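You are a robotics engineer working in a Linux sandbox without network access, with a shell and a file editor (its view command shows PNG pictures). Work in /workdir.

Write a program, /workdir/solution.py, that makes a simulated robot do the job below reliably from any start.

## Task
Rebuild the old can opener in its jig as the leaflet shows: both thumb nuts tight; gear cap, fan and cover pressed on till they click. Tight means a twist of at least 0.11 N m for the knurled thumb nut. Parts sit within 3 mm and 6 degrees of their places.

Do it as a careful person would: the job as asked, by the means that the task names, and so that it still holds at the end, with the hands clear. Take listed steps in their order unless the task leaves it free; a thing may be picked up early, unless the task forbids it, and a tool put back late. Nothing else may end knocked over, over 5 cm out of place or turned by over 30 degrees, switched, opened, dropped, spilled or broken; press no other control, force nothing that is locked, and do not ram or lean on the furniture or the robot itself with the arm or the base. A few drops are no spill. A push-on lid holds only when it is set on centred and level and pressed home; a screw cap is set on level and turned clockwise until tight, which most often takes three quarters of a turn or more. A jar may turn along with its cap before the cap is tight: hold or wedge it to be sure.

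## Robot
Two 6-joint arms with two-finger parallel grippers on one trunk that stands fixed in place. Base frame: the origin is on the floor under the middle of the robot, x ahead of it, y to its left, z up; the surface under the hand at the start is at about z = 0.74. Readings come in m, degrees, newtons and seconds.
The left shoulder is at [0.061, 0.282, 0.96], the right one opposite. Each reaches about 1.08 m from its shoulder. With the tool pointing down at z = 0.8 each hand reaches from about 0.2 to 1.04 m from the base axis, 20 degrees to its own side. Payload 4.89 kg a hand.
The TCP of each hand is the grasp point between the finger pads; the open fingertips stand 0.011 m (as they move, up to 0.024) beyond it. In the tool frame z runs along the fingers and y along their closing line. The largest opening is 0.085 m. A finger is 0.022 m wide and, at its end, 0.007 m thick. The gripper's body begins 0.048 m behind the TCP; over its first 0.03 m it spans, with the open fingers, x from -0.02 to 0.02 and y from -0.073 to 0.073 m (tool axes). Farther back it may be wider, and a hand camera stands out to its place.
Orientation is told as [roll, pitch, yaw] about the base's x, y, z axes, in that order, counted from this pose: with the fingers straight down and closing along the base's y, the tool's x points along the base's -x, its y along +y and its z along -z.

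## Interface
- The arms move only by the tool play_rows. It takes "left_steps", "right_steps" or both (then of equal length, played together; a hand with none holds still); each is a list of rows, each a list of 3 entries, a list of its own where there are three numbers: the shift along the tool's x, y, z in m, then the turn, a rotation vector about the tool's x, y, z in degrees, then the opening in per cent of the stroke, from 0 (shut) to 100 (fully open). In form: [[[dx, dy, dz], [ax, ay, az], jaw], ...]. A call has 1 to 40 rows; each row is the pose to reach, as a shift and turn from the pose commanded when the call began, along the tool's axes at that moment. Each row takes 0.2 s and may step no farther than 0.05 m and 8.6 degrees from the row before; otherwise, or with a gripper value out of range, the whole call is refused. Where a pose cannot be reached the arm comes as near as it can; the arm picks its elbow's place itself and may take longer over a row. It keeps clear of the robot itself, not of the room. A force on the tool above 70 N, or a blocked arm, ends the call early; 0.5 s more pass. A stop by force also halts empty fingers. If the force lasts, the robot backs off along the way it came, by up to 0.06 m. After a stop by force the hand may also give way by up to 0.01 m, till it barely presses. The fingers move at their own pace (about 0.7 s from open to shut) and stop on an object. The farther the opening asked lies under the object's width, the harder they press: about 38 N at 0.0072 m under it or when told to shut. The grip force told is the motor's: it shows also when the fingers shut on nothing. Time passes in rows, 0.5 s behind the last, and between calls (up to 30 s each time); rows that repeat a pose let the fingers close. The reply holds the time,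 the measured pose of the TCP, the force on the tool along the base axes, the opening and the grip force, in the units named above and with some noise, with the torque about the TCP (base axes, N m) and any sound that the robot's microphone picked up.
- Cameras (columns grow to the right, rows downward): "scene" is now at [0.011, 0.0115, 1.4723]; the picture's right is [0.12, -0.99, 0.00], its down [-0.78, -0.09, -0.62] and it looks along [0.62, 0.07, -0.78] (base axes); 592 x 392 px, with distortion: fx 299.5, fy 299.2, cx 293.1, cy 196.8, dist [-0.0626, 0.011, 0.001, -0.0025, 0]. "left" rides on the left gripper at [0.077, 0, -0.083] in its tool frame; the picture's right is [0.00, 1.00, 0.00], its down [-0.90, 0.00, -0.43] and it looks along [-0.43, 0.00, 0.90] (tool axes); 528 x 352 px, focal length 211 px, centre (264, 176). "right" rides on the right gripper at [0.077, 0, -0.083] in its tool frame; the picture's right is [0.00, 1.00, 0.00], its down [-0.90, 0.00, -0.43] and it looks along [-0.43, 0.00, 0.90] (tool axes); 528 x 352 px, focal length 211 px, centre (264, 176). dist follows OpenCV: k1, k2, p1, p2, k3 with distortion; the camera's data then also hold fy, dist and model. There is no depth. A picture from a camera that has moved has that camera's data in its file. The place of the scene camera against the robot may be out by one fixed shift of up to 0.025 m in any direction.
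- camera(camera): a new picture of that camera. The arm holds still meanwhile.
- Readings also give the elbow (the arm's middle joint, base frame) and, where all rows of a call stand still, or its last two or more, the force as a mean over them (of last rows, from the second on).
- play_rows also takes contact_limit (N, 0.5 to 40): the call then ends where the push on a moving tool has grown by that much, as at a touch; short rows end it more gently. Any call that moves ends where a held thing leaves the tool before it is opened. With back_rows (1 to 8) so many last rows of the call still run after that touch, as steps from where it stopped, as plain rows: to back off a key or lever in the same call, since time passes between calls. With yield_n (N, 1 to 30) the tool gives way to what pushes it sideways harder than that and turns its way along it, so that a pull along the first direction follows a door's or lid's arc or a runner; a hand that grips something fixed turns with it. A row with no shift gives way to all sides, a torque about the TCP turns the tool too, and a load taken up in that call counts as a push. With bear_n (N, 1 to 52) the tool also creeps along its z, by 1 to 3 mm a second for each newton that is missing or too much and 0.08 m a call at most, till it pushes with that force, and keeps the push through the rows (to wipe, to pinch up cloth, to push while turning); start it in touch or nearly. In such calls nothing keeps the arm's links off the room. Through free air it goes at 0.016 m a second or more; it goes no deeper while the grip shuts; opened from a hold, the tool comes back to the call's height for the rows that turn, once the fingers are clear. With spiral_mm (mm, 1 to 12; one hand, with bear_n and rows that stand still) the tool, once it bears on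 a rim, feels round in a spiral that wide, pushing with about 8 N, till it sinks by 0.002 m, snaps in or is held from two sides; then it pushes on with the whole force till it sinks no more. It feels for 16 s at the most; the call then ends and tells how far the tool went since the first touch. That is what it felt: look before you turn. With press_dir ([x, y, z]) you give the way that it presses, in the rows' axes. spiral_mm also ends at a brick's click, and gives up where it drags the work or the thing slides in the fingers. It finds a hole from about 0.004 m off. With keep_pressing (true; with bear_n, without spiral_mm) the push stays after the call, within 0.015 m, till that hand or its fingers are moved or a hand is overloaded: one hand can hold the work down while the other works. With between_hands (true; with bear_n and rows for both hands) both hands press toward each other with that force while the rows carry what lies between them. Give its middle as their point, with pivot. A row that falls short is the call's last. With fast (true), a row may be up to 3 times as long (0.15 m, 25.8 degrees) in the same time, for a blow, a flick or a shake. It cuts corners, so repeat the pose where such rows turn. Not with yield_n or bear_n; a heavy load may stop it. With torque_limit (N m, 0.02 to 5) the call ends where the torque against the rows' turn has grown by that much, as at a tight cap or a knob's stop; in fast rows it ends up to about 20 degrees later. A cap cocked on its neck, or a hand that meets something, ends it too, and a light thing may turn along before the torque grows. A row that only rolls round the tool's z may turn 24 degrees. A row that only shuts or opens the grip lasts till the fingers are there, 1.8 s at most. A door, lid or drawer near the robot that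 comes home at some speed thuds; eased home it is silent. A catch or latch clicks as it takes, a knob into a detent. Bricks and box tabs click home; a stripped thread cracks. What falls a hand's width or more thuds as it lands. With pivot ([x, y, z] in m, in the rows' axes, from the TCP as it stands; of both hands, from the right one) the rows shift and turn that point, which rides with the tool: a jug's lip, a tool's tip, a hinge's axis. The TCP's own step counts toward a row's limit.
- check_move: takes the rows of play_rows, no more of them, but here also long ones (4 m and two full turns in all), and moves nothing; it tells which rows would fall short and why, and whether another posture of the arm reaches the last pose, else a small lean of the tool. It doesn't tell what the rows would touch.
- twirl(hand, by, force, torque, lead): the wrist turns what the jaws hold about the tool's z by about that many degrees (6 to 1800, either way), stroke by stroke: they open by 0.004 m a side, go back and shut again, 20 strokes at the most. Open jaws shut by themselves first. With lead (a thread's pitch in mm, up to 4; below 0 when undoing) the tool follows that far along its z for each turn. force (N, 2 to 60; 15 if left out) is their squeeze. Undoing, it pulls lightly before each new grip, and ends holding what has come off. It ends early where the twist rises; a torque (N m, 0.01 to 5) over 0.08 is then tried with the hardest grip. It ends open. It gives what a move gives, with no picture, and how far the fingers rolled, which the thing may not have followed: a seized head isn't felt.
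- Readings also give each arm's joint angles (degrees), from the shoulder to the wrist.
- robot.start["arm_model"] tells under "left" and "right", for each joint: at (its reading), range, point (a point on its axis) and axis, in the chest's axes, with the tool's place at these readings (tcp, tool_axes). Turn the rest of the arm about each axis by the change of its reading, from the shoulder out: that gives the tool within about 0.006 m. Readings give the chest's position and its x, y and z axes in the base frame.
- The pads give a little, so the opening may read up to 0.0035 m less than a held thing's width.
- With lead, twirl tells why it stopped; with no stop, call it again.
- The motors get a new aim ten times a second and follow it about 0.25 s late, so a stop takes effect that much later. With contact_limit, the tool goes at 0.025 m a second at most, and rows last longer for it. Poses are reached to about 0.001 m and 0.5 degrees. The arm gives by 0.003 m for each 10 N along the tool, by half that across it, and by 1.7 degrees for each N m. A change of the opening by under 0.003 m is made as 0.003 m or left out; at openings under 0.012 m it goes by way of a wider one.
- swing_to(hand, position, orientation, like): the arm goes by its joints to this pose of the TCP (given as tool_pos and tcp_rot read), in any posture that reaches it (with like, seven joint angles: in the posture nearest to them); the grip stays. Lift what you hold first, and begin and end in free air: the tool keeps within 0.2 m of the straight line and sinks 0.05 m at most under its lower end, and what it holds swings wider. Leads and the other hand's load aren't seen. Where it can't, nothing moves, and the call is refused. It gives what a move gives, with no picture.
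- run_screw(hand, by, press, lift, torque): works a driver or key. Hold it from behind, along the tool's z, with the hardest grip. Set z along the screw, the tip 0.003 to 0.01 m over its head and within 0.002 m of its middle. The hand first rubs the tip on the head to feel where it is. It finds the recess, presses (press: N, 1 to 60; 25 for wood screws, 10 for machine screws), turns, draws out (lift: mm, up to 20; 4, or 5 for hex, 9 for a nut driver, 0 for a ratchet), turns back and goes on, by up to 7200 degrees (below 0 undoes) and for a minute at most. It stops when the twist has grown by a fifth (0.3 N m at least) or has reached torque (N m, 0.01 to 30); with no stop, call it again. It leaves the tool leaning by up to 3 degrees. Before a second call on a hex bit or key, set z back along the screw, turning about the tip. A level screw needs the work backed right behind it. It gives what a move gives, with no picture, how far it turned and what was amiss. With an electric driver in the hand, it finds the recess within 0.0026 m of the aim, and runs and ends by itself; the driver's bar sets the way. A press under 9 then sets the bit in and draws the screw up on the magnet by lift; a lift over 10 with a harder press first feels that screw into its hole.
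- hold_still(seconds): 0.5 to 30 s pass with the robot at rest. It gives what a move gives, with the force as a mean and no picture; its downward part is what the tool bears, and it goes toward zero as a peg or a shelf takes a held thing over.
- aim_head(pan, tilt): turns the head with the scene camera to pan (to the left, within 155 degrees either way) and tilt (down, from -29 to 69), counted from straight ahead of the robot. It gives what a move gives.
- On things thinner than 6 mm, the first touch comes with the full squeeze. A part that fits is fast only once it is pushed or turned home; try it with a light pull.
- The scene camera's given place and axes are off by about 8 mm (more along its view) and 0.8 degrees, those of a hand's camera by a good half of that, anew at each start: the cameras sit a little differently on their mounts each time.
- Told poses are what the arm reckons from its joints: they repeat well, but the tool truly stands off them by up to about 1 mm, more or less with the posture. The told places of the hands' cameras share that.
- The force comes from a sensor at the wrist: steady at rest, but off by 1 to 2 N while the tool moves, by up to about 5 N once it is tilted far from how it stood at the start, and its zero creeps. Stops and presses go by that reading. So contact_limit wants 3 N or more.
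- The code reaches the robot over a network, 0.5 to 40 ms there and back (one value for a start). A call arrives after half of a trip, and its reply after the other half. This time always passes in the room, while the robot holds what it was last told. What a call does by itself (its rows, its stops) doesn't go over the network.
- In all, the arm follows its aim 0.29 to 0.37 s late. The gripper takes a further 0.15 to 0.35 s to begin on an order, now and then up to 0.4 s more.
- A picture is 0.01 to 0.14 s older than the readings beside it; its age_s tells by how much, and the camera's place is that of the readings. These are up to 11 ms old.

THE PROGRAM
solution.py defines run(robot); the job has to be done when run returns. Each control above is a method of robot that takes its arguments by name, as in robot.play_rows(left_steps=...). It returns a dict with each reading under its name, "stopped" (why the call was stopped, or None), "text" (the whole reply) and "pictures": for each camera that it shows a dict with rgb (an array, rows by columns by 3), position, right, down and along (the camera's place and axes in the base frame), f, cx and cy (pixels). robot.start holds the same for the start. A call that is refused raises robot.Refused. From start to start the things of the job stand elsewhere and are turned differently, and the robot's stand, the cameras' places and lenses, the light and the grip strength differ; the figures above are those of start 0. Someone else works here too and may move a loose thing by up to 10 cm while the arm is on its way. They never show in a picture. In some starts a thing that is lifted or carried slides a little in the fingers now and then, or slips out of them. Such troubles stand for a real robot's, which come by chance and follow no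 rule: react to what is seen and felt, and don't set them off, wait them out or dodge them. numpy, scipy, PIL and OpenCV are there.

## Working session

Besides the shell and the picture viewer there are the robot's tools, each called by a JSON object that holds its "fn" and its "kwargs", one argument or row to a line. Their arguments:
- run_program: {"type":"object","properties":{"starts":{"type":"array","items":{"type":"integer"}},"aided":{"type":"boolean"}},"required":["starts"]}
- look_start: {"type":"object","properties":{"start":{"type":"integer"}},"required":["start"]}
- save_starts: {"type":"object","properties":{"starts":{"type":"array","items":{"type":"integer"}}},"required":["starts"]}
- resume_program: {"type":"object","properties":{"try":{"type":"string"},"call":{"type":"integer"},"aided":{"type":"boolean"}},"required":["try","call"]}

Start 0 reads:
clock: 0.0
left_tool_pos: [0.5446, 0.2903, 1.0367]
left_tcp_rot: [0.1, -0.1, 0.0]
left_ft_force: [0.0, 0.0, 0.0]
left_moment: [0.0, 0.0, 0.0]
left_width: 0.0853
left_grip_force: 0.1
left_joint angles: [-0.5, 0.8, 0.0, 105.0, 105.8, 90.1, -0.5]
left_elbow: [0.0659, 0.413, 1.385]
right_tool_pos: [0.6252, -0.1762, 1.0769]
right_tcp_rot: [0.0, 0.0, 0.0]
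right_ft_force: [0.0, 0.0, 0.0]
right_moment: [0.0, 0.0, 0.0]
right_width: 0.0853
right_grip_force: 0.0
right_joint angles: [10.8, 15.3, 0.0, 82.2, 97.5, 90.0, 10.8]
right_elbow: [0.169, -0.3919, 1.3699]
chest position: [-0.0002, -0.0, 0.96]
chest axes: [[1.0, 0.0, 0.0], [0.0, 1.0, 0.0], [0.0, 0.0, 1.0]]
head pan, tilt: [6.8, 51.5]
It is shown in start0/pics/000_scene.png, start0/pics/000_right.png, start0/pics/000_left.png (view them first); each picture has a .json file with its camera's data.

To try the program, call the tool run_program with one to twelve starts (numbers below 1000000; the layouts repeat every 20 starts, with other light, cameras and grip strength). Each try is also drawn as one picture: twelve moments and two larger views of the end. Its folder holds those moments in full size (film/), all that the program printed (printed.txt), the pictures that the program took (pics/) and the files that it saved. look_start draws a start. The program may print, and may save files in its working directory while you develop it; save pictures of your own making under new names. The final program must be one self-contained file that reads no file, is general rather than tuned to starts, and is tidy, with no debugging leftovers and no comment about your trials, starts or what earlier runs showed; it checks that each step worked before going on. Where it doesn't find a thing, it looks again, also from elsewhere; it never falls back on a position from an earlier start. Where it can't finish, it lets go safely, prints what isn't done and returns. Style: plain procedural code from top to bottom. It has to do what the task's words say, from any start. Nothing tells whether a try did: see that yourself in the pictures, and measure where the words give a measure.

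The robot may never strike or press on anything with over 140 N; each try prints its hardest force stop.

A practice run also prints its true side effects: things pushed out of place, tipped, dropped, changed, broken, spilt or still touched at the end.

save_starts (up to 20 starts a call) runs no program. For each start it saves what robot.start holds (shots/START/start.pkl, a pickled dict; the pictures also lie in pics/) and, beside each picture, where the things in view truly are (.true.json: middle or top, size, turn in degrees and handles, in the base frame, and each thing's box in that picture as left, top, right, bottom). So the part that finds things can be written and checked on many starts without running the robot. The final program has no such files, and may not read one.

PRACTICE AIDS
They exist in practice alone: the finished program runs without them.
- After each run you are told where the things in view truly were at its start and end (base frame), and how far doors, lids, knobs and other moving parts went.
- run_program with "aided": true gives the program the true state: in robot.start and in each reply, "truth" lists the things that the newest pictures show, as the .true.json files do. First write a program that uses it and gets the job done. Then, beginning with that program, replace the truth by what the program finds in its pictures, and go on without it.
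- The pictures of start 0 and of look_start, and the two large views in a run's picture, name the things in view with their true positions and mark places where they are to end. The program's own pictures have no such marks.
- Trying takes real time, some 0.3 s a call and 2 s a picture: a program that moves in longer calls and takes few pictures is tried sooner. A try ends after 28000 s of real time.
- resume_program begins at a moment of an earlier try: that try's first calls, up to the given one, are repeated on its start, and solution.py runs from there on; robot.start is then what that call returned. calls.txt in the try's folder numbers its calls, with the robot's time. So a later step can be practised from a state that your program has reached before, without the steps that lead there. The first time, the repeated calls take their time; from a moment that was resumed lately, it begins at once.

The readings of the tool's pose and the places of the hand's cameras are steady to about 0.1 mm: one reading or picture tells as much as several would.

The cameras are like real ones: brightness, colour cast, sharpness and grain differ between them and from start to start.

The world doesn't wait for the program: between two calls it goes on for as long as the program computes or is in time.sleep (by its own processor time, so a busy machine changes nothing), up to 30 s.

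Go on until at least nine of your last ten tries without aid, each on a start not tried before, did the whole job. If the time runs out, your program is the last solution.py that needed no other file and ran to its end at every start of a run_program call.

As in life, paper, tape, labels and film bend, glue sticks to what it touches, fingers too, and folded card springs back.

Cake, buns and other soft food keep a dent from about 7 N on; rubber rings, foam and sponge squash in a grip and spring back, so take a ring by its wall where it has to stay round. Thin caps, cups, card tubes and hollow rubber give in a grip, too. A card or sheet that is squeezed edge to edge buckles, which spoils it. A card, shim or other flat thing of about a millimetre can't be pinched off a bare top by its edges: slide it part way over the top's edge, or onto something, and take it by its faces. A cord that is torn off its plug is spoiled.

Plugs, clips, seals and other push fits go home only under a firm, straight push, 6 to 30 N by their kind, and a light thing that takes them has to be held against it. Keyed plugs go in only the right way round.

```bash
cd /workdir; ls -laR . | head -50; cat start0/pics/*.json; nproc; free -g; python3 -V
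```

```text
.:
total 16
drwxr-xr-x  4 agent agent 4096 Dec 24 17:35 .
drwxr-xr-x 22 root  root  4096 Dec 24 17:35 ..
drwxr-xr-x  2 agent agent 4096 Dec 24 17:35 pics
drwxr-xr-x  3 agent agent 4096 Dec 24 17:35 start0

./pics:
total 8
drwxr-xr-x 2 agent agent 4096 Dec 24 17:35 .
drwxr-xr-x 4 agent agent 4096 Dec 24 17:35 ..

./start0:
total 12
drwxr-xr-x 3 agent agent 4096 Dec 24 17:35 .
drwxr-xr-x 4 agent agent 4096 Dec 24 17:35 ..
drwxr-xr-x 2 agent agent 4096 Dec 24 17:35 pics

./start0/pics:
total 968
drwxr-xr-x 2 agent agent   4096 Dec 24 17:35 .
drwxr-xr-x 3 agent agent   4096 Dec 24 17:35 ..
-rw-r--r-- 1 agent agent    194 Jan  1  1970 000_left.json
-rw-r--r-- 1 agent agent 289200 Jan  1  1970 000_left.png
-rw-r--r-- 1 agent agent    196 Jan  1  1970 000_right.json
-rw-r--r-- 1 agent agent 346509 Jan  1  1970 000_right.png
-rw-r--r-- 1 agent agent    273 Jan  1  1970 000_scene.json
-rw-r--r-- 1 agent agent 329940 Jan  1  1970 000_scene.png
{"position": [0.4676, 0.2901, 1.119], "right": [-0.0008, 1.0, 0.0015], "down": [0.9021, 0.0001, 0.4314], "along": [0.4314, 0.0017, -0.9021], "f": 211.1, "cx": 264.0, "cy": 176.0, "age_s": 0.033}{"position": [0.5478, -0.1755, 1.1604], "right": [-0.0006, 1.0, 0.0002], "down": [0.9025, 0.0005, 0.4307], "along": [0.4307, 0.0005, -0.9025], "f": 211.1, "cx": 264.0, "cy": 176.0, "age_s": 0.026}{"position": [0.011, 0.0115, 1.4723], "right": [0.1177, -0.9931, 0.0], "down": [-0.7773, -0.0921, -0.6223], "along": [0.618, 0.0732, -0.7828], "f": 299.5, "cx": 293.1, "cy": 196.8, "fy": 299.2, "dist": [-0.0626, 0.011, 0.001, -0.0025, 0], "model": "radial", "age_s": 0.022}2
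               total        used        free      shared  buff/cache   available
Mem:               3           0           3           0           0           3
Swap:              0           0           0
Python 3.13.15
```

View /workdir/start0/pics/000_scene.png

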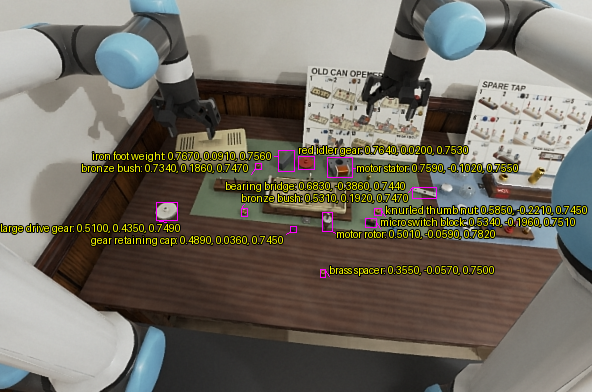

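View /workdir/start0/pics/000_right.png

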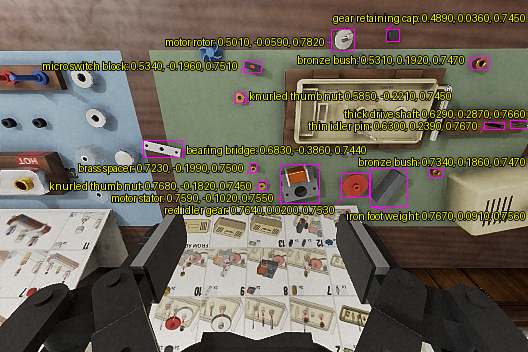

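View /workdir/start0/pics/000_left.png

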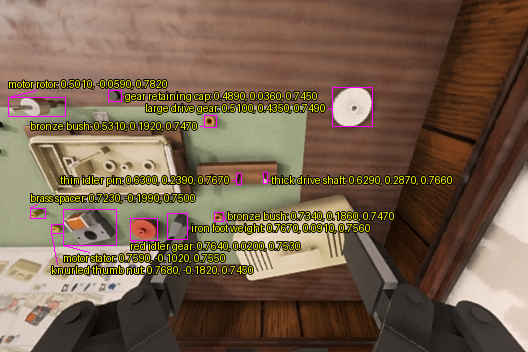

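{"fn": "save_starts", "kwargs": {
  "starts": [0,1,2,3,4,5,6,7,8,9,10,11,12,13,14,15,16,17,18,19]
}}

```text
shots/0: start.pkl, pics/000_scene.true.json, pics/000_right.true.json, pics/000_left.true.json
shots/1: start.pkl, pics/000_scene.true.json, pics/000_right.true.json, pics/000_left.true.json
shots/2: start.pkl, pics/000_scene.true.json, pics/000_right.true.json, pics/000_left.true.json
shots/3: start.pkl, pics/000_scene.true.json, pics/000_right.true.json, pics/000_left.true.json
shots/4: start.pkl, pics/000_scene.true.json, pics/000_right.true.json, pics/000_left.true.json
shots/5: start.pkl, pics/000_scene.true.json, pics/000_right.true.json, pics/000_left.true.json
shots/6: start.pkl, pics/000_scene.true.json, pics/000_right.true.json, pics/000_left.true.json
shots/7: start.pkl, pics/000_scene.true.json, pics/000_right.true.json, pics/000_left.true.json
shots/8: start.pkl, pics/000_scene.true.json, pics/000_right.true.json, pics/000_left.true.json
shots/9: start.pkl, pics/000_scene.true.json, pics/000_right.true.json, pics/000_left.true.json
shots/10: start.pkl, pics/000_scene.true.json, pics/000_right.true.json, pics/000_left.true.json
shots/11: start.pkl, pics/000_scene.true.json, pics/000_right.true.json, pics/000_left.true.json
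shots/12: start.pkl, pics/000_scene.true.json, pics/000_right.true.json, pics/000_left.true.json
shots/13: start.pkl, pics/000_scene.true.json, pics/000_right.true.json, pics/000_left.true.json
shots/14: start.pkl, pics/000_scene.true.json, pics/000_right.true.json, pics/000_left.true.json
shots/15: start.pkl, pics/000_scene.true.json, pics/000_right.true.json, pics/000_left.true.json
shots/16: start.pkl, pics/000_scene.true.json, pics/000_right.true.json, pics/000_left.true.json
shots/17: start.pkl, pics/000_scene.true.json, pics/000_right.true.json, pics/000_left.true.json
shots/18: start.pkl, pics/000_scene.true.json, pics/000_right.true.json, pics/000_left.true.json
shots/19: start.pkl, pics/000_scene.true.json, pics/000_right.true.json, pics/000_left.true.json
```

{"fn": "look_start", "kwargs": {
  "start": 1
}}

```text
clock: 0.0
left_tool_pos: [0.62, 0.3223, 1.0217]
left_tcp_rot: [0.0, 0.0, 0.0]
left_ft_force: [0.0, 0.0, 0.0]
left_moment: [0.0, 0.0, 0.0]
left_width: 0.0852
left_grip_force: 0.1
left_joint angles: [-3.7, 10.5, 0.0, 96.4, 106.9, 90.0, -3.7]
left_elbow: [0.1381, 0.4179, 1.3779]
right_tool_pos: [0.509, -0.2329, 1.0727]
right_tcp_rot: [0.0, 0.1, 0.0]
right_ft_force: [0.0, 0.0, 0.0]
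right_moment: [0.0, 0.0, 0.0]
right_width: 0.0852
right_grip_force: 0.1
right_joint angles: [6.6, -2.4, 0.0, 102.6, 100.2, 90.0, 6.6]
right_elbow: [0.042, -0.4147, 1.385]
chest position: [-0.0002, 0.0001, 0.9601]
chest axes: [[1.0, 0.0, 0.0], [0.0, 1.0, 0.0], [0.0, 0.0, 1.0]]
head pan, tilt: [9.1, 51.8]
pictures: runs/002_start1/pics/000_scene.png, runs/002_start1/pics/000_right.png, runs/002_start1/pics/000_left.png
```

```bash
cd /workdir; ls -R shots/0; cat shots/0/pics/000_scene.true.json; echo; cat shots/0/pics/000_right.true.json; echo; python3 -c "
import pickle
s=pickle.load(open('shots/0/start.pkl','rb'))
for k,v in s.items():
    if k=='pictures':
        for c,p in v.items(): print(c,{a:(b if a!='rgb' else b.shape) for a,b in p.items()})
    else: print(k,repr(v))
"; pip list 2>/dev/null; which gcc g++ cc
```

```text
shots/0:
pics
start.pkl

shots/0/pics:
000_left.json
000_left.png
000_left.true.json
000_right.json
000_right.png
000_right.true.json
000_scene.json
000_scene.png
000_scene.true.json
{"time_s": 0.0, "things": [{"name": "bronze bush", "centre": [0.531, 0.192, 0.747], "size": [0.018, 0.018, 0.015], "yaw": -29.0, "tilt": 0, "foot_top_z": [0.74, 0.755], "box": [241, 208, 247, 216]}, {"name": "bronze bush", "centre": [0.734, 0.186, 0.747], "size": [0.018, 0.018, 0.015], "yaw": -144.0, "tilt": 0, "foot_top_z": [0.74, 0.755], "box": [255, 163, 261, 169]}, {"name": "thick drive shaft", "centre": [0.629, 0.287, 0.766], "size": [0.008, 0.008, 0.044], "yaw": -89.0, "tilt": 0, "foot_top_z": [0.744, 0.788]}, {"name": "thin idler pin", "centre": [0.63, 0.239, 0.767], "size": [0.006, 0.006, 0.046], "yaw": -89.0, "tilt": 0, "foot_top_z": [0.744, 0.79]}, {"name": "large drive gear", "centre": [0.51, 0.435, 0.749], "size": [0.061, 0.061, 0.018], "yaw": -142.0, "tilt":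 0, "foot_top_z": [0.74, 0.758], "box": [156, 202, 177, 220]}, {"name": "red idler gear", "centre": [0.764, 0.02, 0.753], "size": [0.053, 0.053, 0.026], "yaw": -6.0, "tilt": 0, "foot_top_z": [0.74, 0.766], "box": [298, 156, 314, 169]}, {"name": "motor rotor", "centre": [0.501, -0.059, 0.782], "size": [0.026, 0.026, 0.084], "yaw": -151.0, "tilt": 0, "foot_top_z": [0.74, 0.824], "box": [322, 212, 332, 231]}, {"name": "brass spacer", "centre": [0.355, -0.057, 0.75], "size": [0.012, 0.012, 0.02], "yaw": -99.0, "tilt": 0, "foot_top_z": [0.74, 0.76], "box": [320, 269, 325, 277]}, {"name": "brass spacer", "centre": [0.723, -0.199, 0.75], "size": [0.012, 0.012, 0.02], "yaw": 170.0, "tilt": 0, "foot_top_z": [0.74, 0.76]}, {"name": "motor stator", "centre": [0.759, -0.102, 0.755], "size": [0.073, 0.076, 0.03], "yaw": -165.0, "tilt": 0, "foot_top_z": [0.74, 0.769], "box": [327, 157, 352, 177]}, {"name": "bearing bridge", "centre": [0.683, -0.386, 0.744], "size": [0.018, 0.076, 0.008], "yaw": 166.0, "tilt": 0, "foot_top_z": [0.74, 0.748], "box": [412, 187, 436, 198]}, {"name": "micro switch block", "centre": [0.534, -0.196, 0.751], "size": [0.01, 0.028, 0.023], "yaw": 165.0, "tilt": 0, "foot_top_z": [0.74, 0.763], "box": [365, 218, 376, 227]}, {"name": "iron foot weight", "centre": [0.767, 0.091, 0.756], "size": [0.02, 0.076, 0.032], "yaw": -115.0, "tilt": 0, "foot_top_z": [0.74, 0.772], "box": [278, 150, 294, 171]}, {"name": "gear retaining cap", "centre": [0.489, 0.036, 0.745], "size": [0.016, 0.016, 0.01], "yaw": 119.0, "tilt": 0, "foot_top_z": [0.74, 0.75], "box": [290, 226, 296, 232]}, {"name": "knurled thumb nut", "centre": [0.768, -0.182, 0.745], "size": [0.018, 0.018, 0.01], "yaw": 112.0, "tilt": 0, "foot_top_z": [0.74, 0.75]}, {"name": "knurled thumb nut", "centre": [0.585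, -0.221, 0.745], "size": [0.018, 0.018, 0.01], "yaw": -119.0, "tilt": 0, "foot_top_z": [0.74, 0.75], "box": [374, 208, 381, 215]}]}
{"time_s": 0.0, "things": [{"name": "bronze bush", "centre": [0.531, 0.192, 0.747], "size": [0.018, 0.018, 0.015], "yaw": -29.0, "tilt": 0, "foot_top_z": [0.74, 0.755], "box": [471, 57, 488, 69]}, {"name": "bronze bush", "centre": [0.734, 0.186, 0.747], "size": [0.018, 0.018, 0.015], "yaw": -144.0, "tilt": 0, "foot_top_z": [0.74, 0.755], "box": [429, 168, 442, 177]}, {"name": "thick drive shaft", "centre": [0.629, 0.287, 0.766], "size": [0.008, 0.008, 0.044], "yaw": -89.0, "tilt": 0, "foot_top_z": [0.744, 0.788], "box": [510, 120, 528, 128]}, {"name": "thin idler pin", "centre": [0.63, 0.239, 0.767], "size": [0.006, 0.006, 0.046], "yaw": -89.0, "tilt": 0, "foot_top_z": [0.744, 0.79], "box": [484, 122, 504, 129]}, {"name": "large drive gear", "centre": [0.51, 0.435, 0.749], "size": [0.061, 0.061, 0.018], "yaw": -142.0, "tilt": 0, "foot_top_z": [0.74, 0.758]}, {"name": "red idler gear", "centre": [0.764, 0.02, 0.753], "size": [0.053, 0.053, 0.026], "yaw": -6.0, "tilt": 0, "foot_top_z": [0.74, 0.766], "box": [341, 173, 369, 197]}, {"name": "motor rotor", "centre": [0.501, -0.059, 0.782], "size": [0.026, 0.026, 0.084], "yaw": -151.0, "tilt": 0, "foot_top_z": [0.74, 0.824], "box": [331, 29, 354, 51]}, {"name": "brass spacer", "centre": [0.355, -0.057, 0.75], "size": [0.012, 0.012, 0.02], "yaw": -99.0, "tilt": 0, "foot_top_z": [0.74, 0.76]}, {"name": "brass spacer", "centre": [0.723, -0.199, 0.75], "size": [0.012, 0.012, 0.02], "yaw": 170.0, "tilt": 0, "foot_top_z": [0.74, 0.76], "box": [250, 163, 256, 172]}, {"name": "motor stator", "centre": [0.759, -0.102, 0.755], "size": [0.073, 0.076, 0.03], "yaw": -165.0, "tilt": 0, "foot_top_z": [0.74, 0.769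], "box": [280, 164, 319, 203]}, {"name": "bearing bridge", "centre": [0.683, -0.386, 0.744], "size": [0.018, 0.076, 0.008], "yaw": 166.0, "tilt": 0, "foot_top_z": [0.74, 0.748], "box": [143, 140, 182, 157]}, {"name": "micro switch block", "centre": [0.534, -0.196, 0.751], "size": [0.01, 0.028, 0.023], "yaw": 165.0, "tilt": 0, "foot_top_z": [0.74, 0.763], "box": [244, 61, 261, 72]}, {"name": "iron foot weight", "centre": [0.767, 0.091, 0.756], "size": [0.02, 0.076, 0.032], "yaw": -115.0, "tilt": 0, "foot_top_z": [0.74, 0.772], "box": [370, 168, 407, 206]}, {"name": "gear retaining cap", "centre": [0.489, 0.036, 0.745], "size": [0.016, 0.016, 0.01], "yaw": 119.0, "tilt": 0, "foot_top_z": [0.74, 0.75], "box": [386, 29, 399, 41]}, {"name": "knurled thumb nut", "centre": [0.768, -0.182, 0.745], "size": [0.018, 0.018, 0.01], "yaw": 112.0, "tilt": 0, "foot_top_z": [0.74, 0.75], "box": [258, 181, 266, 190]}, {"name": "knurled thumb nut", "centre": [0.585, -0.221, 0.745], "size": [0.018, 0.018, 0.01], "yaw": -119.0, "tilt": 0, "foot_top_z": [0.74, 0.75], "box": [235, 92, 245, 103]}]}
stopped None
text 'clock: 0.0\nleft_tool_pos: [0.5446, 0.2903, 1.0367]\nleft_tcp_rot: [0.1, -0.1, 0.0]\nleft_ft_force: [0.0, 0.0, 0.0]\nleft_moment: [0.0, 0.0, 0.0]\nleft_width: 0.0853\nleft_grip_force: 0.1\nleft_joint angles: [-0.5, 0.8, 0.0, 105.0, 105.8, 90.1, -0.5]\nleft_elbow: [0.0659, 0.413, 1.385]\nright_tool_pos: [0.6252, -0.1762, 1.0769]\nright_tcp_rot: [0.0, 0.0, 0.0]\nright_ft_force: [0.0, 0.0, 0.0]\nright_moment: [0.0, 0.0, 0.0]\nright_width: 0.0853\nright_grip_force: 0.0\nright_joint angles: [10.8, 15.3, 0.0, 82.2, 97.5, 90.0, 10.8]\nright_elbow: [0.169, -0.3919, 1.3699]\nchest position: [-0.0002, -0.0, 0.96]\nchest axes: [[1.0, 0.0, 0.0], [0.0, 1.0, 0.0], [0.0, 0.0, 1.0]]\nhead pan, tilt: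 [6.8, 51.5]'
clock 0.0
left_tool_pos [0.5446, 0.2903, 1.0367]
left_tcp_rot [0.1, -0.1, 0.0]
left_ft_force [0.0, 0.0, 0.0]
left_moment [0.0, 0.0, 0.0]
left_width 0.0853
left_grip_force 0.1
left_joint angles [-0.5, 0.8, 0.0, 105.0, 105.8, 90.1, -0.5]
left_elbow [0.0659, 0.413, 1.385]
right_tool_pos [0.6252, -0.1762, 1.0769]
right_tcp_rot [0.0, 0.0, 0.0]
right_ft_force [0.0, 0.0, 0.0]
right_moment [0.0, 0.0, 0.0]
right_width 0.0853
right_grip_force 0.0
right_joint angles [10.8, 15.3, 0.0, 82.2, 97.5, 90.0, 10.8]
right_elbow [0.169, -0.3919, 1.3699]
chest position [-0.0002, -0.0, 0.96]
chest axes [[1.0, 0.0, 0.0], [0.0, 1.0, 0.0], [0.0, 0.0, 1.0]]
head pan, tilt [6.8, 51.5]
scene {'position': array([0.011 , 0.0115, 1.4723]), 'right': array([ 0.1177, -0.9931,  0.    ]), 'down': array([-0.7773, -0.0921, -0.6223]), 'along': array([ 0.618 ,  0.0732, -0.7828]), 'f': 299.5, 'cx': 293.1, 'cy': 196.8, 'fy': 299.2, 'dist': array([-0.0626,  0.011 ,  0.001 , -0.0025,  0.    ]), 'model': 'radial', 'age_s': 0.022, 'rgb': (392, 592, 3)}
right {'position': array([ 0.5478, -0.1755,  1.1604]), 'right': array([-6.e-04,  1.e+00,  2.e-04]), 'down': array([9.025e-01, 5.000e-04, 4.307e-01]), 'along': array([ 4.307e-01,  5.000e-04, -9.025e-01]), 'f': 211.1, 'cx': 264.0, 'cy': 176.0, 'age_s': 0.026, 'rgb': (352, 528, 3)}
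left {'position': array([0.4676, 0.2901, 1.119 ]), 'right': array([-8.0e-04,  1.0e+00,  1.5e-03]), 'down': array([9.021e-01, 1.000e-04, 4.314e-01]), 'along': array([ 0.4314,  0.0017, -0.9021]), 'f': 211.1, 'cx': 264.0, 'cy': 176.0, 'age_s': 0.033, 'rgb': (352, 528, 3)}
arm_model {'left': {'at': [-0.46, 0.79, 0.0, 104.97, 105.83, 90.09, -0.45], 'range': [[-170.0, 170.0], [-95.0, 112.0], [0.0, 0.0], [2.0, 164.0], [-66.0, 273.0], [-170.0, 170.0], [-175.0, 175.0]], 'point': [[0.06, 0.42, 0.0], [0.0611, 0.282, 0.0], [0.0611, 0.282, 0.0], [0.0659, 0.413, 0.425], [0.4432, 0.4161, 0.3185], [0.4442, 0.2891, 0.3185], [0.5443, 0.29, 0.2187]], 'axis': [[0.0, 0.0, -1.0], [-0.008, 1.0, 0.0], [0.0, 0.0, 0.0], [-0.008, 1.0, 0.0], [0.008, -1.0, 0.0], [1.0, 0.008, 0.0013], [-0.0013, -0.0016, 1.0]], 'slides': [False, False, False, False, False, False, False], 'tcp': [0.5445, 0.2903, 0.0766], 'tool_axes': [[-1.0, -0.0002, -0.0013], [-0.0002, 1.0, 0.0016], [0.0013, 0.0016, -1.0]]}, 'right': {'at': [10.76, 15.27, 0.0, 82.21, 97.51, 89.97, 10.77], 'range': [[-170.0, 170.0], [-95.0, 112.0], [0.0, 0.0], [2.0, 164.0], [-66.0, 273.0], [-170.0, 170.0], [-175.0, 175.0]], 'point': [[0.06, -0.42, 0.0], [0.0342, -0.2844, 0.0], [0.0342, -0.2844, 0.0], [0.1687, -0.3922, 0.41], [0.5505, -0.3197, 0.359], [0.5268, -0.1949, 0.359], [0.6251, -0.1762, 0.259]], 'axis': [[0.0, 0.0, 1.0], [-0.1867, 0.9824, 0.0], [0.0, 0.0, 0.0], [-0.1867, 0.9824, 0.0], [0.1867, -0.9824, 0.0], [-0.9824, -0.1867, -0.0005], [0.0004, 0.0005, -1.0]], 'slides': [False, False, False, False, False, False, False], 'tcp': [0.6251, -0.1761, 0.117], 'tool_axes': [[-1.0, 0.0002, -0.0004], [0.0002, 1.0, 0.0005], [0.0004, 0.0005, -1.0]]}}which: no gcc in (/usr/local/sbin:/usr/local/bin:/usr/sbin:/usr/bin:/sbin:/bin)
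which: no g++ in (/usr/local/sbin:/usr/local/bin:/usr/sbin:/usr/bin:/sbin:/bin)
which: no cc in (/usr/local/sbin:/usr/local/bin:/usr/sbin:/usr/bin:/sbin:/bin)
```

View /workdir/runs/002_start1/pics/000_scene.png

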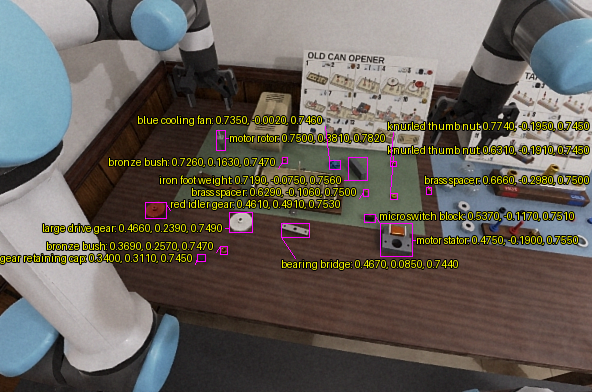

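```bash
cd /workdir; python3 - <<'E'
import json,collections
import numpy, scipy, cv2, PIL
print(numpy.__version__,scipy.__version__,cv2.__version__,PIL.__version__)
D=collections.defaultdict(list)
for s in range(20):
    seen=set()
    for c in ['scene','left','right']:
        t=json.load(open(f'shots/{s}/pics/000_{c}.true.json'))
        for th in t['things']:
            k=(th['name'],tuple(th['centre']))
            if k in seen: continue
            seen.add(k)
            D[th['name']].append((s,th))
for n,l in D.items():
    print(n,len(l),set(tuple(t['size']) for s,t in l),set(tuple(t['foot_top_z']) for s,t in l), set(k for s,t in l for k in t))
    print('   ',' '.join(f"{s}:({t['centre'][0]:.2f},{t['centre'][1]:.2f},{t['yaw']:.0f})" for s,t in l))
E
python3 -m pip list 2>/dev/null; python3 -c "help('modules')" 2>/dev/null | tail -80
```

```text
2.3.5 1.16.1 4.12.0 12.3.0
bronze bush 40 {(0.018, 0.018, 0.015)} {(0.74, 0.755)} {'centre', 'foot_top_z', 'yaw', 'name', 'tilt', 'size', 'box'}
    0:(0.53,0.19,-29) 0:(0.73,0.19,-144) 1:(0.37,0.26,-69) 1:(0.73,0.16,-37) 2:(0.47,0.31,-49) 2:(0.55,0.19,78) 3:(0.52,-0.01,-156) 3:(0.54,0.09,46) 4:(0.66,0.39,6) 4:(0.72,0.30,30) 5:(0.68,0.25,-80) 5:(0.47,0.25,14) 6:(0.83,0.11,107) 6:(0.51,0.29,-91) 7:(0.84,0.17,-118) 7:(0.66,0.17,38) 8:(0.82,0.04,174) 8:(0.55,0.21,-36) 9:(0.53,0.19,-70) 9:(0.54,0.15,94) 10:(0.52,-0.05,25) 10:(0.78,0.16,-100) 11:(0.68,0.26,-25) 11:(0.43,0.09,-5) 12:(0.51,0.15,-99) 12:(0.51,0.36,169) 13:(0.62,0.41,43) 13:(0.71,0.42,127) 14:(0.48,0.24,102) 14:(0.82,0.04,-92) 15:(0.47,0.24,148) 15:(0.47,0.29,10) 16:(0.53,0.24,-68) 16:(0.47,0.40,168) 17:(0.56,0.37,-56) 17:(0.50,0.05,-119) 18:(0.52,0.12,45) 18:(0.60,0.44,96) 19:(0.81,0.24,113) 19:(0.54,0.03,102)
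thick drive shaft 20 {(0.008, 0.008, 0.044)} {(0.744, 0.788)} {'centre', 'foot_top_z', 'yaw', 'name', 'tilt', 'size', 'box'}
    0:(0.63,0.29,-89) 1:(0.60,0.40,-105) 2:(0.64,0.41,-90) 3:(0.65,0.42,-88) 4:(0.66,0.30,-91) 5:(0.74,0.34,-95) 6:(0.78,0.39,-80) 7:(0.77,0.32,-93) 8:(0.65,0.31,-90) 9:(0.67,0.41,-99) 10:(0.60,0.32,-53) 11:(0.59,0.35,-103) 12:(0.65,0.39,-117) 13:(0.61,0.34,-88) 14:(0.63,0.35,-76) 15:(0.66,0.29,-95) 16:(0.63,0.35,-89) 17:(0.61,0.30,-84) 18:(0.63,0.38,-104) 19:(0.69,0.30,-76)
thin idler pin 14 {(0.006, 0.006, 0.046)} {(0.744, 0.79)} {'centre', 'foot_top_z', 'yaw', 'name', 'tilt', 'size'}
    0:(0.63,0.24,-89) 2:(0.64,0.36,-90) 3:(0.66,0.37,-88) 4:(0.66,0.25,-91) 6:(0.78,0.34,-80) 7:(0.76,0.27,-93) 8:(0.65,0.27,-90) 9:(0.66,0.36,-99) 11:(0.58,0.30,-103) 12:(0.62,0.35,-117) 13:(0.61,0.30,-88) 15:(0.65,0.24,-95) 17:(0.61,0.25,-84) 19:(0.71,0.26,-76)
large drive gear 20 {(0.061, 0.061, 0.018)} {(0.74, 0.758)} {'centre', 'foot_top_z', 'yaw', 'name', 'tilt', 'size', 'box'}
    0:(0.51,0.43,-142) 1:(0.47,0.24,156) 2:(0.45,0.23,155) 3:(0.75,0.32,-94) 4:(0.74,0.21,-92) 5:(0.84,-0.00,-161) 6:(0.55,0.43,-154) 7:(0.92,0.09,-95) 8:(0.73,0.22,107) 9:(0.67,0.52,-123) 10:(0.52,0.12,-24) 11:(0.40,0.23,164) 12:(0.44,0.12,-67) 13:(0.69,0.26,-73) 14:(0.51,0.04,89) 15:(0.83,0.04,-86) 16:(0.36,0.15,-99) 17:(0.45,0.21,-94) 18:(0.48,0.30,-116) 19:(0.72,0.44,170)
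red idler gear 20 {(0.053, 0.053, 0.026)} {(0.74, 0.766)} {'centre', 'foot_top_z', 'yaw', 'name', 'tilt', 'size', 'box'}
    0:(0.76,0.02,-6) 1:(0.46,0.49,-15) 2:(0.78,0.51,19) 3:(0.60,0.50,116) 4:(0.82,0.00,109) 5:(0.57,0.24,44) 6:(0.78,0.54,124) 7:(0.68,0.42,46) 8:(0.52,0.36,-176) 9:(0.77,0.28,-2) 10:(0.71,0.40,8) 11:(0.61,0.47,-15) 12:(0.62,0.55,72) 13:(0.48,0.41,-76) 14:(0.50,0.32,-97) 15:(0.75,0.22,160) 16:(0.54,0.33,-33) 17:(0.64,0.40,-49) 18:(0.76,0.43,-162) 19:(0.52,0.11,46)
motor rotor 20 {(0.026, 0.026, 0.084)} {(0.74, 0.824), (0.743, 0.827)} {'centre', 'foot_top_z', 'yaw', 'name', 'tilt', 'size', 'box'}
    0:(0.50,-0.06,-151) 1:(0.75,0.38,29) 2:(0.91,0.20,29) 3:(0.49,0.34,47) 4:(0.83,-0.08,70) 5:(0.67,0.31,125) 6:(0.60,0.26,-38) 7:(0.84,-0.01,88) 8:(0.67,0.43,171) 9:(0.58,0.36,-171) 10:(0.48,0.30,-55) 11:(0.67,0.31,161) 12:(0.52,0.49,-17) 13:(0.52,0.17,30) 14:(0.52,0.16,-107) 15:(0.48,0.05,56) 16:(0.77,0.01,122) 17:(0.45,0.15,-164) 18:(0.87,0.15,140) 19:(0.75,0.07,-55)
brass spacer 38 {(0.012, 0.012, 0.02)} {(0.74, 0.76)} {'centre', 'foot_top_z', 'yaw', 'name', 'tilt', 'size', 'box'}
    0:(0.35,-0.06,-99) 0:(0.72,-0.20,170) 1:(0.63,-0.11,129) 1:(0.67,-0.30,-63) 2:(0.58,-0.14,18) 2:(0.45,-0.27,93) 3:(0.60,-0.14,28) 3:(0.77,-0.05,19) 4:(0.51,-0.30,-118) 4:(0.70,-0.32,34) 5:(0.51,-0.22,-141) 5:(0.65,-0.14,-29) 6:(0.90,0.10,119) 7:(0.54,-0.25,-24) 7:(0.59,0.01,-113) 8:(0.57,-0.15,-33) 8:(0.65,-0.24,-34) 9:(0.56,-0.25,-35) 10:(0.45,0.00,-140) 10:(0.77,-0.15,-1) 11:(0.75,-0.02,161) 11:(0.71,-0.08,-38) 12:(0.79,-0.28,170) 12:(0.70,-0.15,-114) 13:(0.74,-0.12,-70) 13:(0.37,-0.30,-162) 14:(0.69,-0.30,-21) 14:(0.48,-0.07,145) 15:(0.77,0.06,142) 15:(0.56,-0.12,176) 16:(0.61,-0.15,130) 16:(0.59,-0.25,148) 17:(0.61,-0.38,-128) 17:(0.79,-0.14,113) 18:(0.75,-0.12,99) 18:(0.60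,-0.28,177) 19:(0.76,-0.24,-70) 19:(0.85,0.03,110)
motor stator 20 {(0.073, 0.076, 0.03)} {(0.74, 0.769)} {'centre', 'foot_top_z', 'yaw', 'name', 'tilt', 'size', 'box'}
    0:(0.76,-0.10,-165) 1:(0.47,-0.19,-2) 2:(0.43,-0.12,-153) 3:(0.75,-0.20,108) 4:(0.46,-0.04,-5) 5:(0.76,-0.17,-169) 6:(0.63,-0.14,-98) 7:(0.63,-0.16,82) 8:(0.61,-0.39,114) 9:(0.66,-0.11,-111) 10:(0.65,-0.26,-21) 11:(0.43,-0.02,67) 12:(0.46,-0.25,19) 13:(0.45,0.03,-31) 14:(0.63,-0.14,126) 15:(0.44,-0.07,54) 16:(0.42,-0.17,-171) 17:(0.58,-0.26,135) 18:(0.47,-0.02,-74) 19:(0.51,-0.12,-1)
bearing bridge 20 {(0.018, 0.076, 0.008)} {(0.74, 0.748)} {'centre', 'foot_top_z', 'yaw', 'name', 'tilt', 'size', 'box'}
    0:(0.68,-0.39,166) 1:(0.47,0.09,171) 2:(0.47,0.00,-69) 3:(0.42,0.06,-167) 4:(0.79,-0.24,-79) 5:(0.61,-0.20,-149) 6:(0.56,0.07,-141) 7:(0.78,-0.29,-145) 8:(0.84,-0.26,-179) 9:(0.81,-0.18,160) 10:(0.74,-0.29,147) 11:(0.49,-0.37,-175) 12:(0.80,0.01,123) 13:(0.68,-0.22,103) 14:(0.50,-0.32,62) 15:(0.70,-0.21,-16) 16:(0.51,-0.27,-101) 17:(0.40,-0.01,162) 18:(0.80,-0.01,-99) 19:(0.74,-0.29,63)
micro switch block 20 {(0.01, 0.028, 0.023)} {(0.74, 0.763)} {'centre', 'foot_top_z', 'yaw', 'name', 'tilt', 'size', 'box'}
    0:(0.53,-0.20,165) 1:(0.54,-0.12,-1) 2:(0.82,0.00,38) 3:(0.51,-0.16,134) 4:(0.64,-0.45,-83) 5:(0.68,-0.29,116) 6:(0.80,-0.24,-46) 7:(0.90,-0.08,-116) 8:(0.69,-0.44,170) 9:(0.46,0.01,-168) 10:(0.83,-0.17,173) 11:(0.78,-0.13,17) 12:(0.65,-0.25,-46) 13:(0.79,-0.18,48) 14:(0.77,-0.29,-143) 15:(0.60,-0.22,-175) 16:(0.66,-0.26,-61) 17:(0.77,-0.32,30) 18:(0.64,-0.37,154) 19:(0.70,-0.22,-173)
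iron foot weight 20 {(0.02, 0.076, 0.032)} {(0.74, 0.772)} {'centre', 'foot_top_z', 'yaw', 'name', 'tilt', 'size', 'box'}
    0:(0.77,0.09,-115) 1:(0.72,-0.07,124) 2:(0.51,0.10,59) 3:(0.84,0.01,13) 4:(0.61,-0.21,120) 5:(0.81,0.32,-27) 6:(0.83,0.16,-90) 7:(0.59,0.10,55) 8:(0.79,-0.11,-41) 9:(0.81,0.13,169) 10:(0.80,-0.03,-179) 11:(0.77,0.08,138) 12:(0.80,0.11,27) 13:(0.73,0.16,175) 14:(0.78,-0.14,100) 15:(0.81,-0.06,-100) 16:(0.54,-0.15,-174) 17:(0.78,0.12,52) 18:(0.74,0.27,-7) 19:(0.84,-0.14,-17)
gear retaining cap 20 {(0.016, 0.016, 0.01)} {(0.74, 0.75)} {'centre', 'foot_top_z', 'yaw', 'name', 'tilt', 'size', 'box'}
    0:(0.49,0.04,119) 1:(0.34,0.31,45) 2:(0.57,0.35,-61) 3:(0.71,0.49,97) 4:(0.46,0.05,46) 5:(0.61,0.12,-39) 6:(0.85,0.20,-121) 7:(0.63,0.03,31) 8:(0.85,0.34,80) 9:(0.59,0.43,57) 10:(0.73,0.33,90) 11:(0.47,0.13,109) 12:(0.71,0.38,-81) 13:(0.55,0.25,67) 14:(0.46,0.44,60) 15:(0.80,0.31,92) 16:(0.44,0.07,80) 17:(0.48,-0.10,-170) 18:(0.81,0.32,50) 19:(0.48,0.22,-179)
knurled thumb nut 40 {(0.018, 0.018, 0.01)} {(0.74, 0.75)} {'centre', 'foot_top_z', 'yaw', 'name', 'tilt', 'size', 'box'}
    0:(0.77,-0.18,112) 0:(0.58,-0.22,-119) 1:(0.63,-0.19,-127) 1:(0.77,-0.20,9) 2:(0.79,-0.21,15) 2:(0.65,-0.08,74) 3:(0.77,0.07,173) 3:(0.83,-0.14,55) 4:(0.77,-0.31,134) 4:(0.47,-0.17,-134) 5:(0.53,-0.03,-126) 5:(0.80,-0.29,-25) 6:(0.86,-0.10,100) 6:(0.87,-0.04,-131) 7:(0.80,-0.21,15) 7:(0.90,-0.35,-161) 8:(0.54,-0.23,-79) 8:(0.66,-0.28,153) 9:(0.63,-0.22,-76) 9:(0.49,-0.27,-4) 10:(0.52,-0.45,-60) 10:(0.73,-0.19,159) 11:(0.62,-0.24,-176) 11:(0.66,-0.28,-49) 12:(0.61,-0.09,-180) 12:(0.53,-0.16,158) 13:(0.53,-0.30,-108) 13:(0.62,-0.39,139) 14:(0.82,-0.30,87) 14:(0.84,-0.13,47) 15:(0.79,-0.41,79) 15:(0.82,-0.26,-70) 16:(0.74,-0.14,-75) 16:(0.48,0.04,-1) 17:(0.51,-0.14,-121) 17:(0.79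,-0.08,-23) 18:(0.51,-0.14,-83) 18:(0.74,-0.34,-100) 19:(0.61,-0.22,68) 19:(0.54,-0.20,-56)
blue cooling fan 8 {(0.038, 0.038, 0.012)} {(0.74, 0.752)} {'centre', 'foot_top_z', 'yaw', 'name', 'tilt', 'size', 'box'}
    1:(0.73,-0.00,175) 5:(0.89,-0.16,82) 6:(0.76,-0.16,30) 9:(0.78,-0.29,-178) 10:(0.80,0.10,8) 14:(0.44,-0.12,-87) 16:(0.74,-0.25,-30) 18:(0.83,-0.20,177)
__future__          _string             fileinput           resource
__hello__           _strptime           fnmatch             rlcompleter
__phello__          _struct             fractions           robot_link
_abc                _suggestions        fsspec              runpy
_aix_support        _symtable           ftplib              sched
_android_support    _sysconfig          functools           scipy
_apple_support      _sysconfigdata__linux_x86_64-linux-gnu gc                  secrets
_ast                _testbuffer         genericpath         select
_asyncio            _testcapi           getopt              selectors
_bisect             _testclinic         getpass             shelve
_blake2             _testclinic_limited gettext             shlex
_bz2                _testexternalinspection glfw                shutil
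_codecs             _testimportmultiple glob                signal
_codecs_cn          _testinternalcapi   graphlib            site
_codecs_hk          _testlimitedcapi    grp                 smtplib
_codecs_iso2022     _testmultiphase     gzip                socket
_codecs_jp          _testsinglephase    hashlib             socketserver
_codecs_kr          _thread             heapq               sqlite3
_codecs_tw          _threading_local    hmac                sre_compile
_collections        _tokenize           html                sre_constants
_collections_abc    _tracemalloc        http                sre_parse
_colorize           _typing             idlelib             ssl
_compat_pickle      _uuid               imaplib             stat
_compression        _warnings           importlib           statistics
_contextvars        _weakref            importlib_resources string
_csv                _weakrefset         inspect             stringprep
_ctypes             _xxtestfuzz         io                  struct
_ctypes_test        _zoneinfo           ipaddress           subprocess
_curses             abc                 itertools           symtable
_curses_panel       absl                json                sys
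_datetime           antigravity         keyword             sysconfig
_dbm                argparse            linecache           syslog
_decimal            array               locale              tabnanny
_elementtree        ast                 logging             tarfile
_functools          asyncio             lzma                tempfile
_gdbm               atexit              mailbox             termios
_hashlib            base64              marshal             test
_heapq              bdb                 math                textwrap
_imp                binascii            mimetypes           this
_interpchannels     bisect              mmap                threading
_interpqueues       builtins            modulefinder        time
_interpreters       bz2                 mujoco              timeit
_io                 cProfile            multiprocessing     tkinter
_ios_support        calendar            netrc               token
_json               cmath               ntpath              tokenize
_locale             cmd                 nturl2path          tomllib
_lsprof             code                numbers             trace
_lzma               codecs              numpy               traceback
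_markupbase         codeop              opcode              tracemalloc
_md5                collections         operator            tty
_multibytecodec     colorsys            optparse            turtle
_multiprocessing    compileall          os                  turtledemo
_opcode             concurrent          pathlib             types
_opcode_metadata    configparser        pdb                 typing
_operator           contextlib          pickle              typing_extensions
_osx_support        contextvars         pickletools         unicodedata
_pickle             copy                pkgutil             unittest
_posixshmem         copyreg             platform            urllib
_posixsubprocess    csv                 plistlib            uuid
_py_abc             ctypes              poplib              venv
_pydatetime         curses              posix               warnings
_pydecimal          cv2                 posixpath           wave
_pyio               dataclasses         pprint              weakref
_pylong             datetime            profile             webbrowser
_pyrepl             dbm                 pstats              wsgiref
_queue              decimal             pty                 xml
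_random             difflib             pwd                 xmlrpc
_sha1               dis                 py_compile          xxlimited
_sha2               doctest             pyclbr              xxlimited_35
_sha3               email               pydoc               xxsubtype
_signal             encodings           pydoc_data          zipapp
_sitebuiltins       ensurepip           pyexpat             zipfile
_socket             enum                queue               zipimport
_sqlite3            errno               quopri              zipp
_sre                etils               random              zlib
_ssl                faulthandler        re                  zoneinfo

Enter any module name to get more help.  Or, type "modules spam" to search
for modules whose name or summary contain the string "spam".
```

```bash
cd /workdir; mkdir -p v; python3 - <<'E'
import pickle,numpy as np,cv2
ims=[]
for s in range(20):
    st=pickle.load(open(f'shots/{s}/start.pkl','rb'))
    im=st['pictures']['scene']['rgb'].copy()
    cv2.putText(im,str(s),(10,30),0,1,(255,255,0),2)
    ims.append(im)
    print(s,st['pictures']['scene']['position'],st['pictures']['scene']['f'],st['pictures']['left']['f'],st['pictures']['right']['f'],st['head pan, tilt'],st['left_tool_pos'],st['right_tool_pos'])
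for k in range(2):
    a=ims[k*10:k*10+10]
    a=a[:9]
    cv2.imwrite(f'v/sc{k}.png',np.vstack([np.hstack(a[i*3:i*3+3]) for i in range(3)])[:,:,::-1])
E
```

```text
0 [0.011  0.0115 1.4723] 299.5 211.1 211.1 [6.8, 51.5] [0.5446, 0.2903, 1.0367] [0.6252, -0.1762, 1.0769]
1 [0.01   0.0154 1.4719] 312.5 211.1 211.1 [9.1, 51.8] [0.62, 0.3223, 1.0217] [0.509, -0.2329, 1.0727]
2 [0.0129 0.0146 1.4752] 337.3 211.1 211.1 [8.4, 49.8] [0.5818, 0.3315, 1.0545] [0.5789, -0.1481, 1.0923]
3 [0.0142 0.0109 1.4762] 298.7 211.1 211.1 [6.2, 49.3] [0.5947, 0.2725, 1.0464] [0.6803, -0.3162, 1.0684]
4 [ 0.0132 -0.0095  1.4747] 279.8 211.1 211.1 [-5.5, 50.1] [0.5054, 0.242, 1.0302] [0.5737, -0.2511, 1.0476]
5 [1.5700e-02 8.0000e-04 1.4773e+00] 324.6 211.1 211.1 [0.5, 48.6] [0.6336, 0.3689, 1.0967] [0.7086, -0.2997, 1.0271]
6 [0.0167 0.0209 1.4816] 289.8 211.1 211.1 [11.5, 46.3] [0.5009, 0.2511, 1.0529] [0.6035, -0.141, 1.0354]
7 [0.0168 0.0117 1.4797] 265.0 211.1 211.1 [6.5, 47.4] [0.5765, 0.3289, 1.0036] [0.5393, -0.1511, 1.0136]
8 [ 0.0156 -0.0053  1.4774] 292.7 211.1 211.1 [-3.0, 48.6] [0.519, 0.2123, 1.0668] [0.6613, -0.404, 1.0092]
9 [0.0125 0.0218 1.4763] 303.5 211.1 211.1 [12.4, 49.2] [0.508, 0.2369, 1.0467] [0.5402, -0.1491, 1.0196]
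10 [ 0.0133 -0.0069  1.4746] 299.6 211.1 211.1 [-4.0, 50.2] [0.6219, 0.2105, 1.0894] [0.6434, -0.2358, 1.083]
11 [1.2000e-02 3.0000e-04 1.4728e+00] 324.6 211.1 211.1 [0.2, 51.3] [0.6636, 0.3397, 1.0528] [0.5334, -0.1713, 1.0628]
12 [0.0101 0.0201 1.4729] 325.7 211.1 211.1 [11.8, 51.2] [0.6447, 0.3071, 1.0216] [0.5261, -0.1928, 1.0832]
13 [0.0148 0.0023 1.4762] 329.2 211.1 211.1 [1.3, 49.3] [0.5578, 0.3493, 1.0287] [0.5386, -0.1575, 1.0765]
14 [0.0132 0.0049 1.4744] 254.0 211.1 211.1 [2.9, 50.4] [0.5739, 0.3115, 1.0634] [0.6196, -0.3291, 1.0498]
15 [ 0.012  -0.0065  1.4731] 272.4 211.1 211.1 [-3.8, 51.1] [0.5135, 0.2252, 1.0487] [0.6386, -0.3281, 1.0995]
16 [0.0088 0.0039 1.4692] 280.7 211.1 211.1 [2.4, 53.3] [0.5142, 0.2227, 1.0684] [0.6308, -0.2774, 1.0672]
17 [ 0.0117 -0.002   1.4724] 298.9 211.1 211.1 [-1.2, 51.5] [0.5763, 0.2638, 1.0396] [0.6409, -0.2705, 1.0751]
18 [ 1.4200e-02 -4.0000e-04  1.4756e+00] 270.3 211.1 211.1 [-0.2, 49.7] [0.6952, 0.3302, 1.0065] [0.6732, -0.2274, 0.9949]
19 [0.0158 0.0102 1.4783] 296.6 211.1 211.1 [5.7, 48.1] [0.592, 0.2815, 1.0117] [0.5524, -0.0927, 1.0897]
```

View /workdir/v/sc0.png

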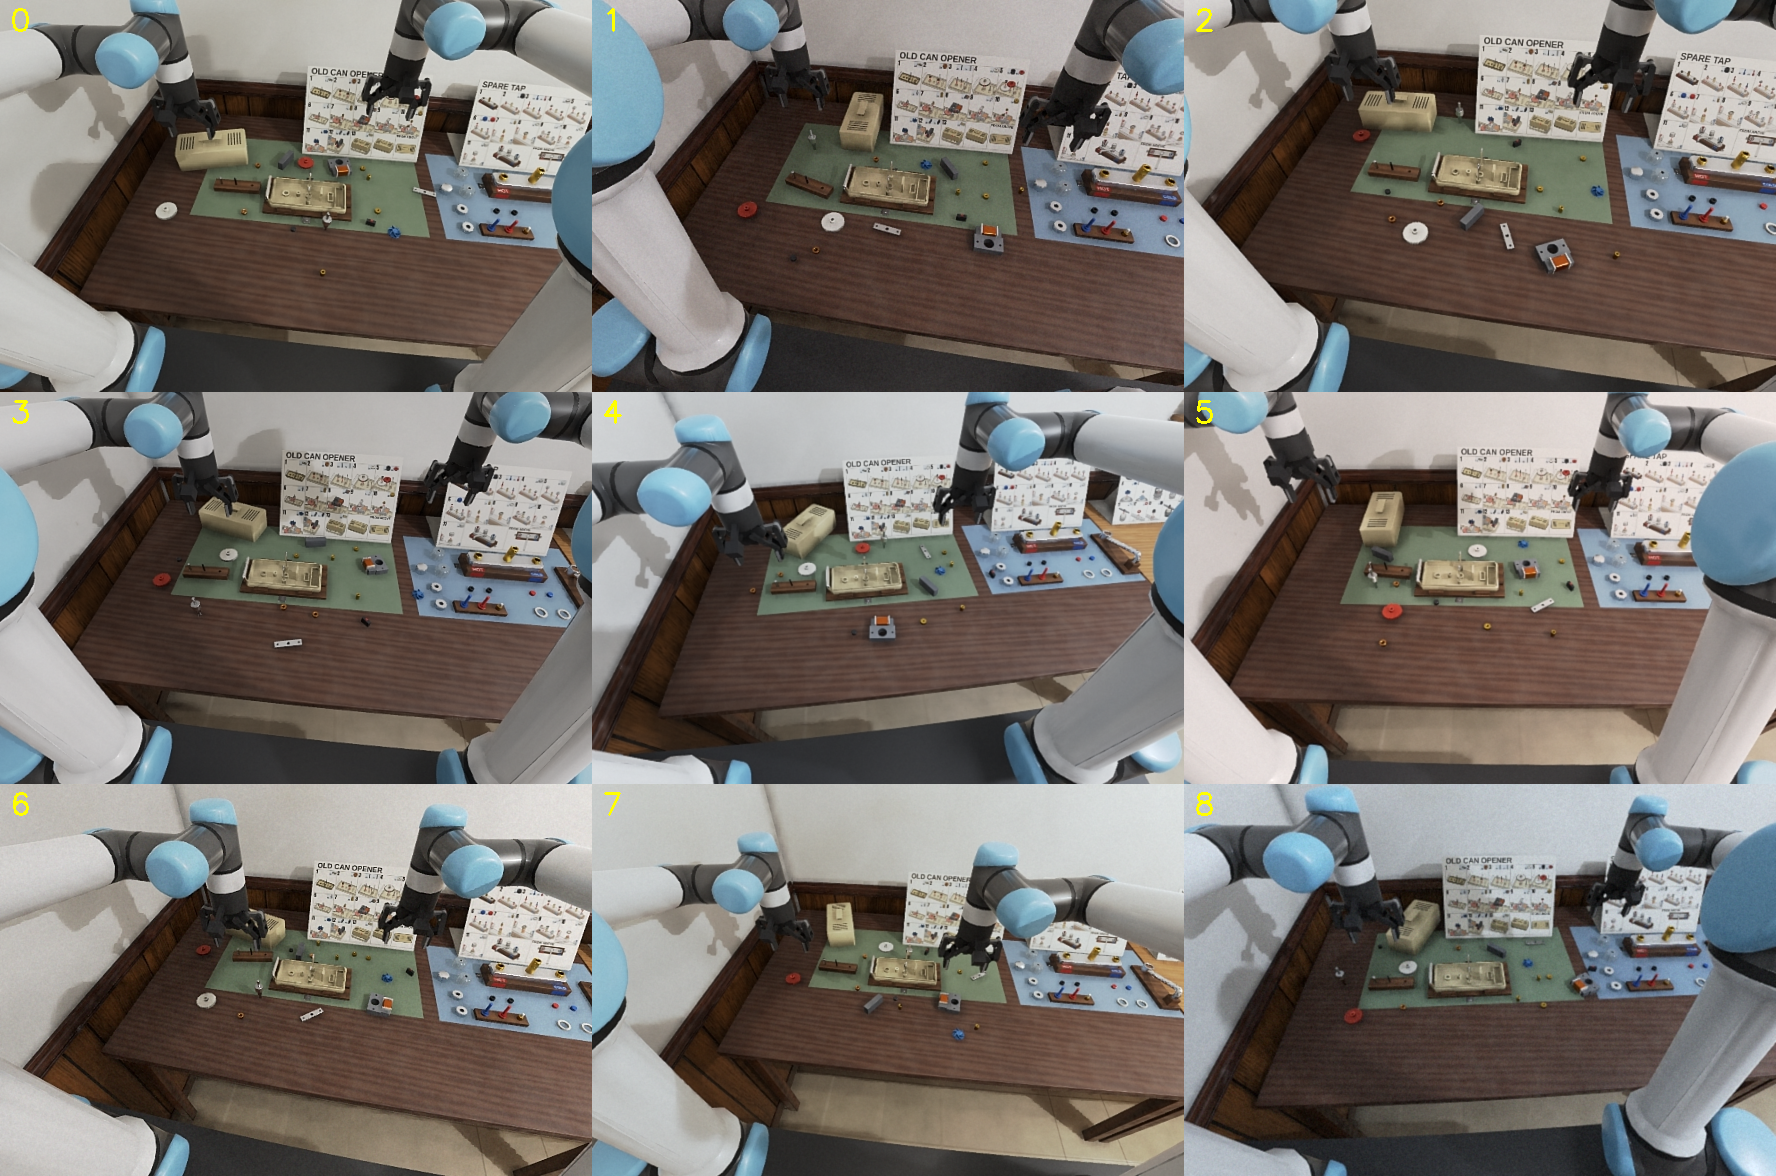

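```bash
cd /workdir; cat > geo.py <<'E'
import numpy as np, cv2, json, pickle
def ray(p,u,v):
    if 'dist' in p:
        K=np.array([[p['f'],0,p['cx']],[0,p.get('fy',p['f']),p['cy']],[0,0,1]])
        x,y=cv2.undistortPoints(np.array([[[u,v]]],float),K,np.array(p['dist'],float))[0,0]
    else:
        x,y=(u-p['cx'])/p['f'],(v-p['cy'])/p['f']
    return np.array(p['right'])*x+np.array(p['down'])*y+np.array(p['along'])
def onz(p,u,v,z):
    d=ray(p,u,v);o=np.array(p['position'])
    return o+d*(z-o[2])/d[2]
E
python3 - <<'E'
from geo import *
s=pickle.load(open('shots/0/start.pkl','rb'))
p=s['pictures']['scene']
for uv in [(302,152),(416,161),(308,195),(210,150)]: print(onz(p,*uv,0.74))
for uv in [(309,66),(428,70)]:
    for z in [0.95,1.0]: print(onz(p,*uv,z))
E
```

```text
[0.79503944 0.07246204 0.74      ]
[ 0.79951682 -0.32946517  0.74      ]
[0.60181858 0.03436173 0.74      ]
[0.76748081 0.40115679 0.74      ]
[1.00917012 0.07340613 0.95      ]
[0.91361487 0.06747983 1.        ]
[ 1.0436111  -0.34308075  0.95      ]
[ 0.9447588  -0.30913658  1.        ]
```

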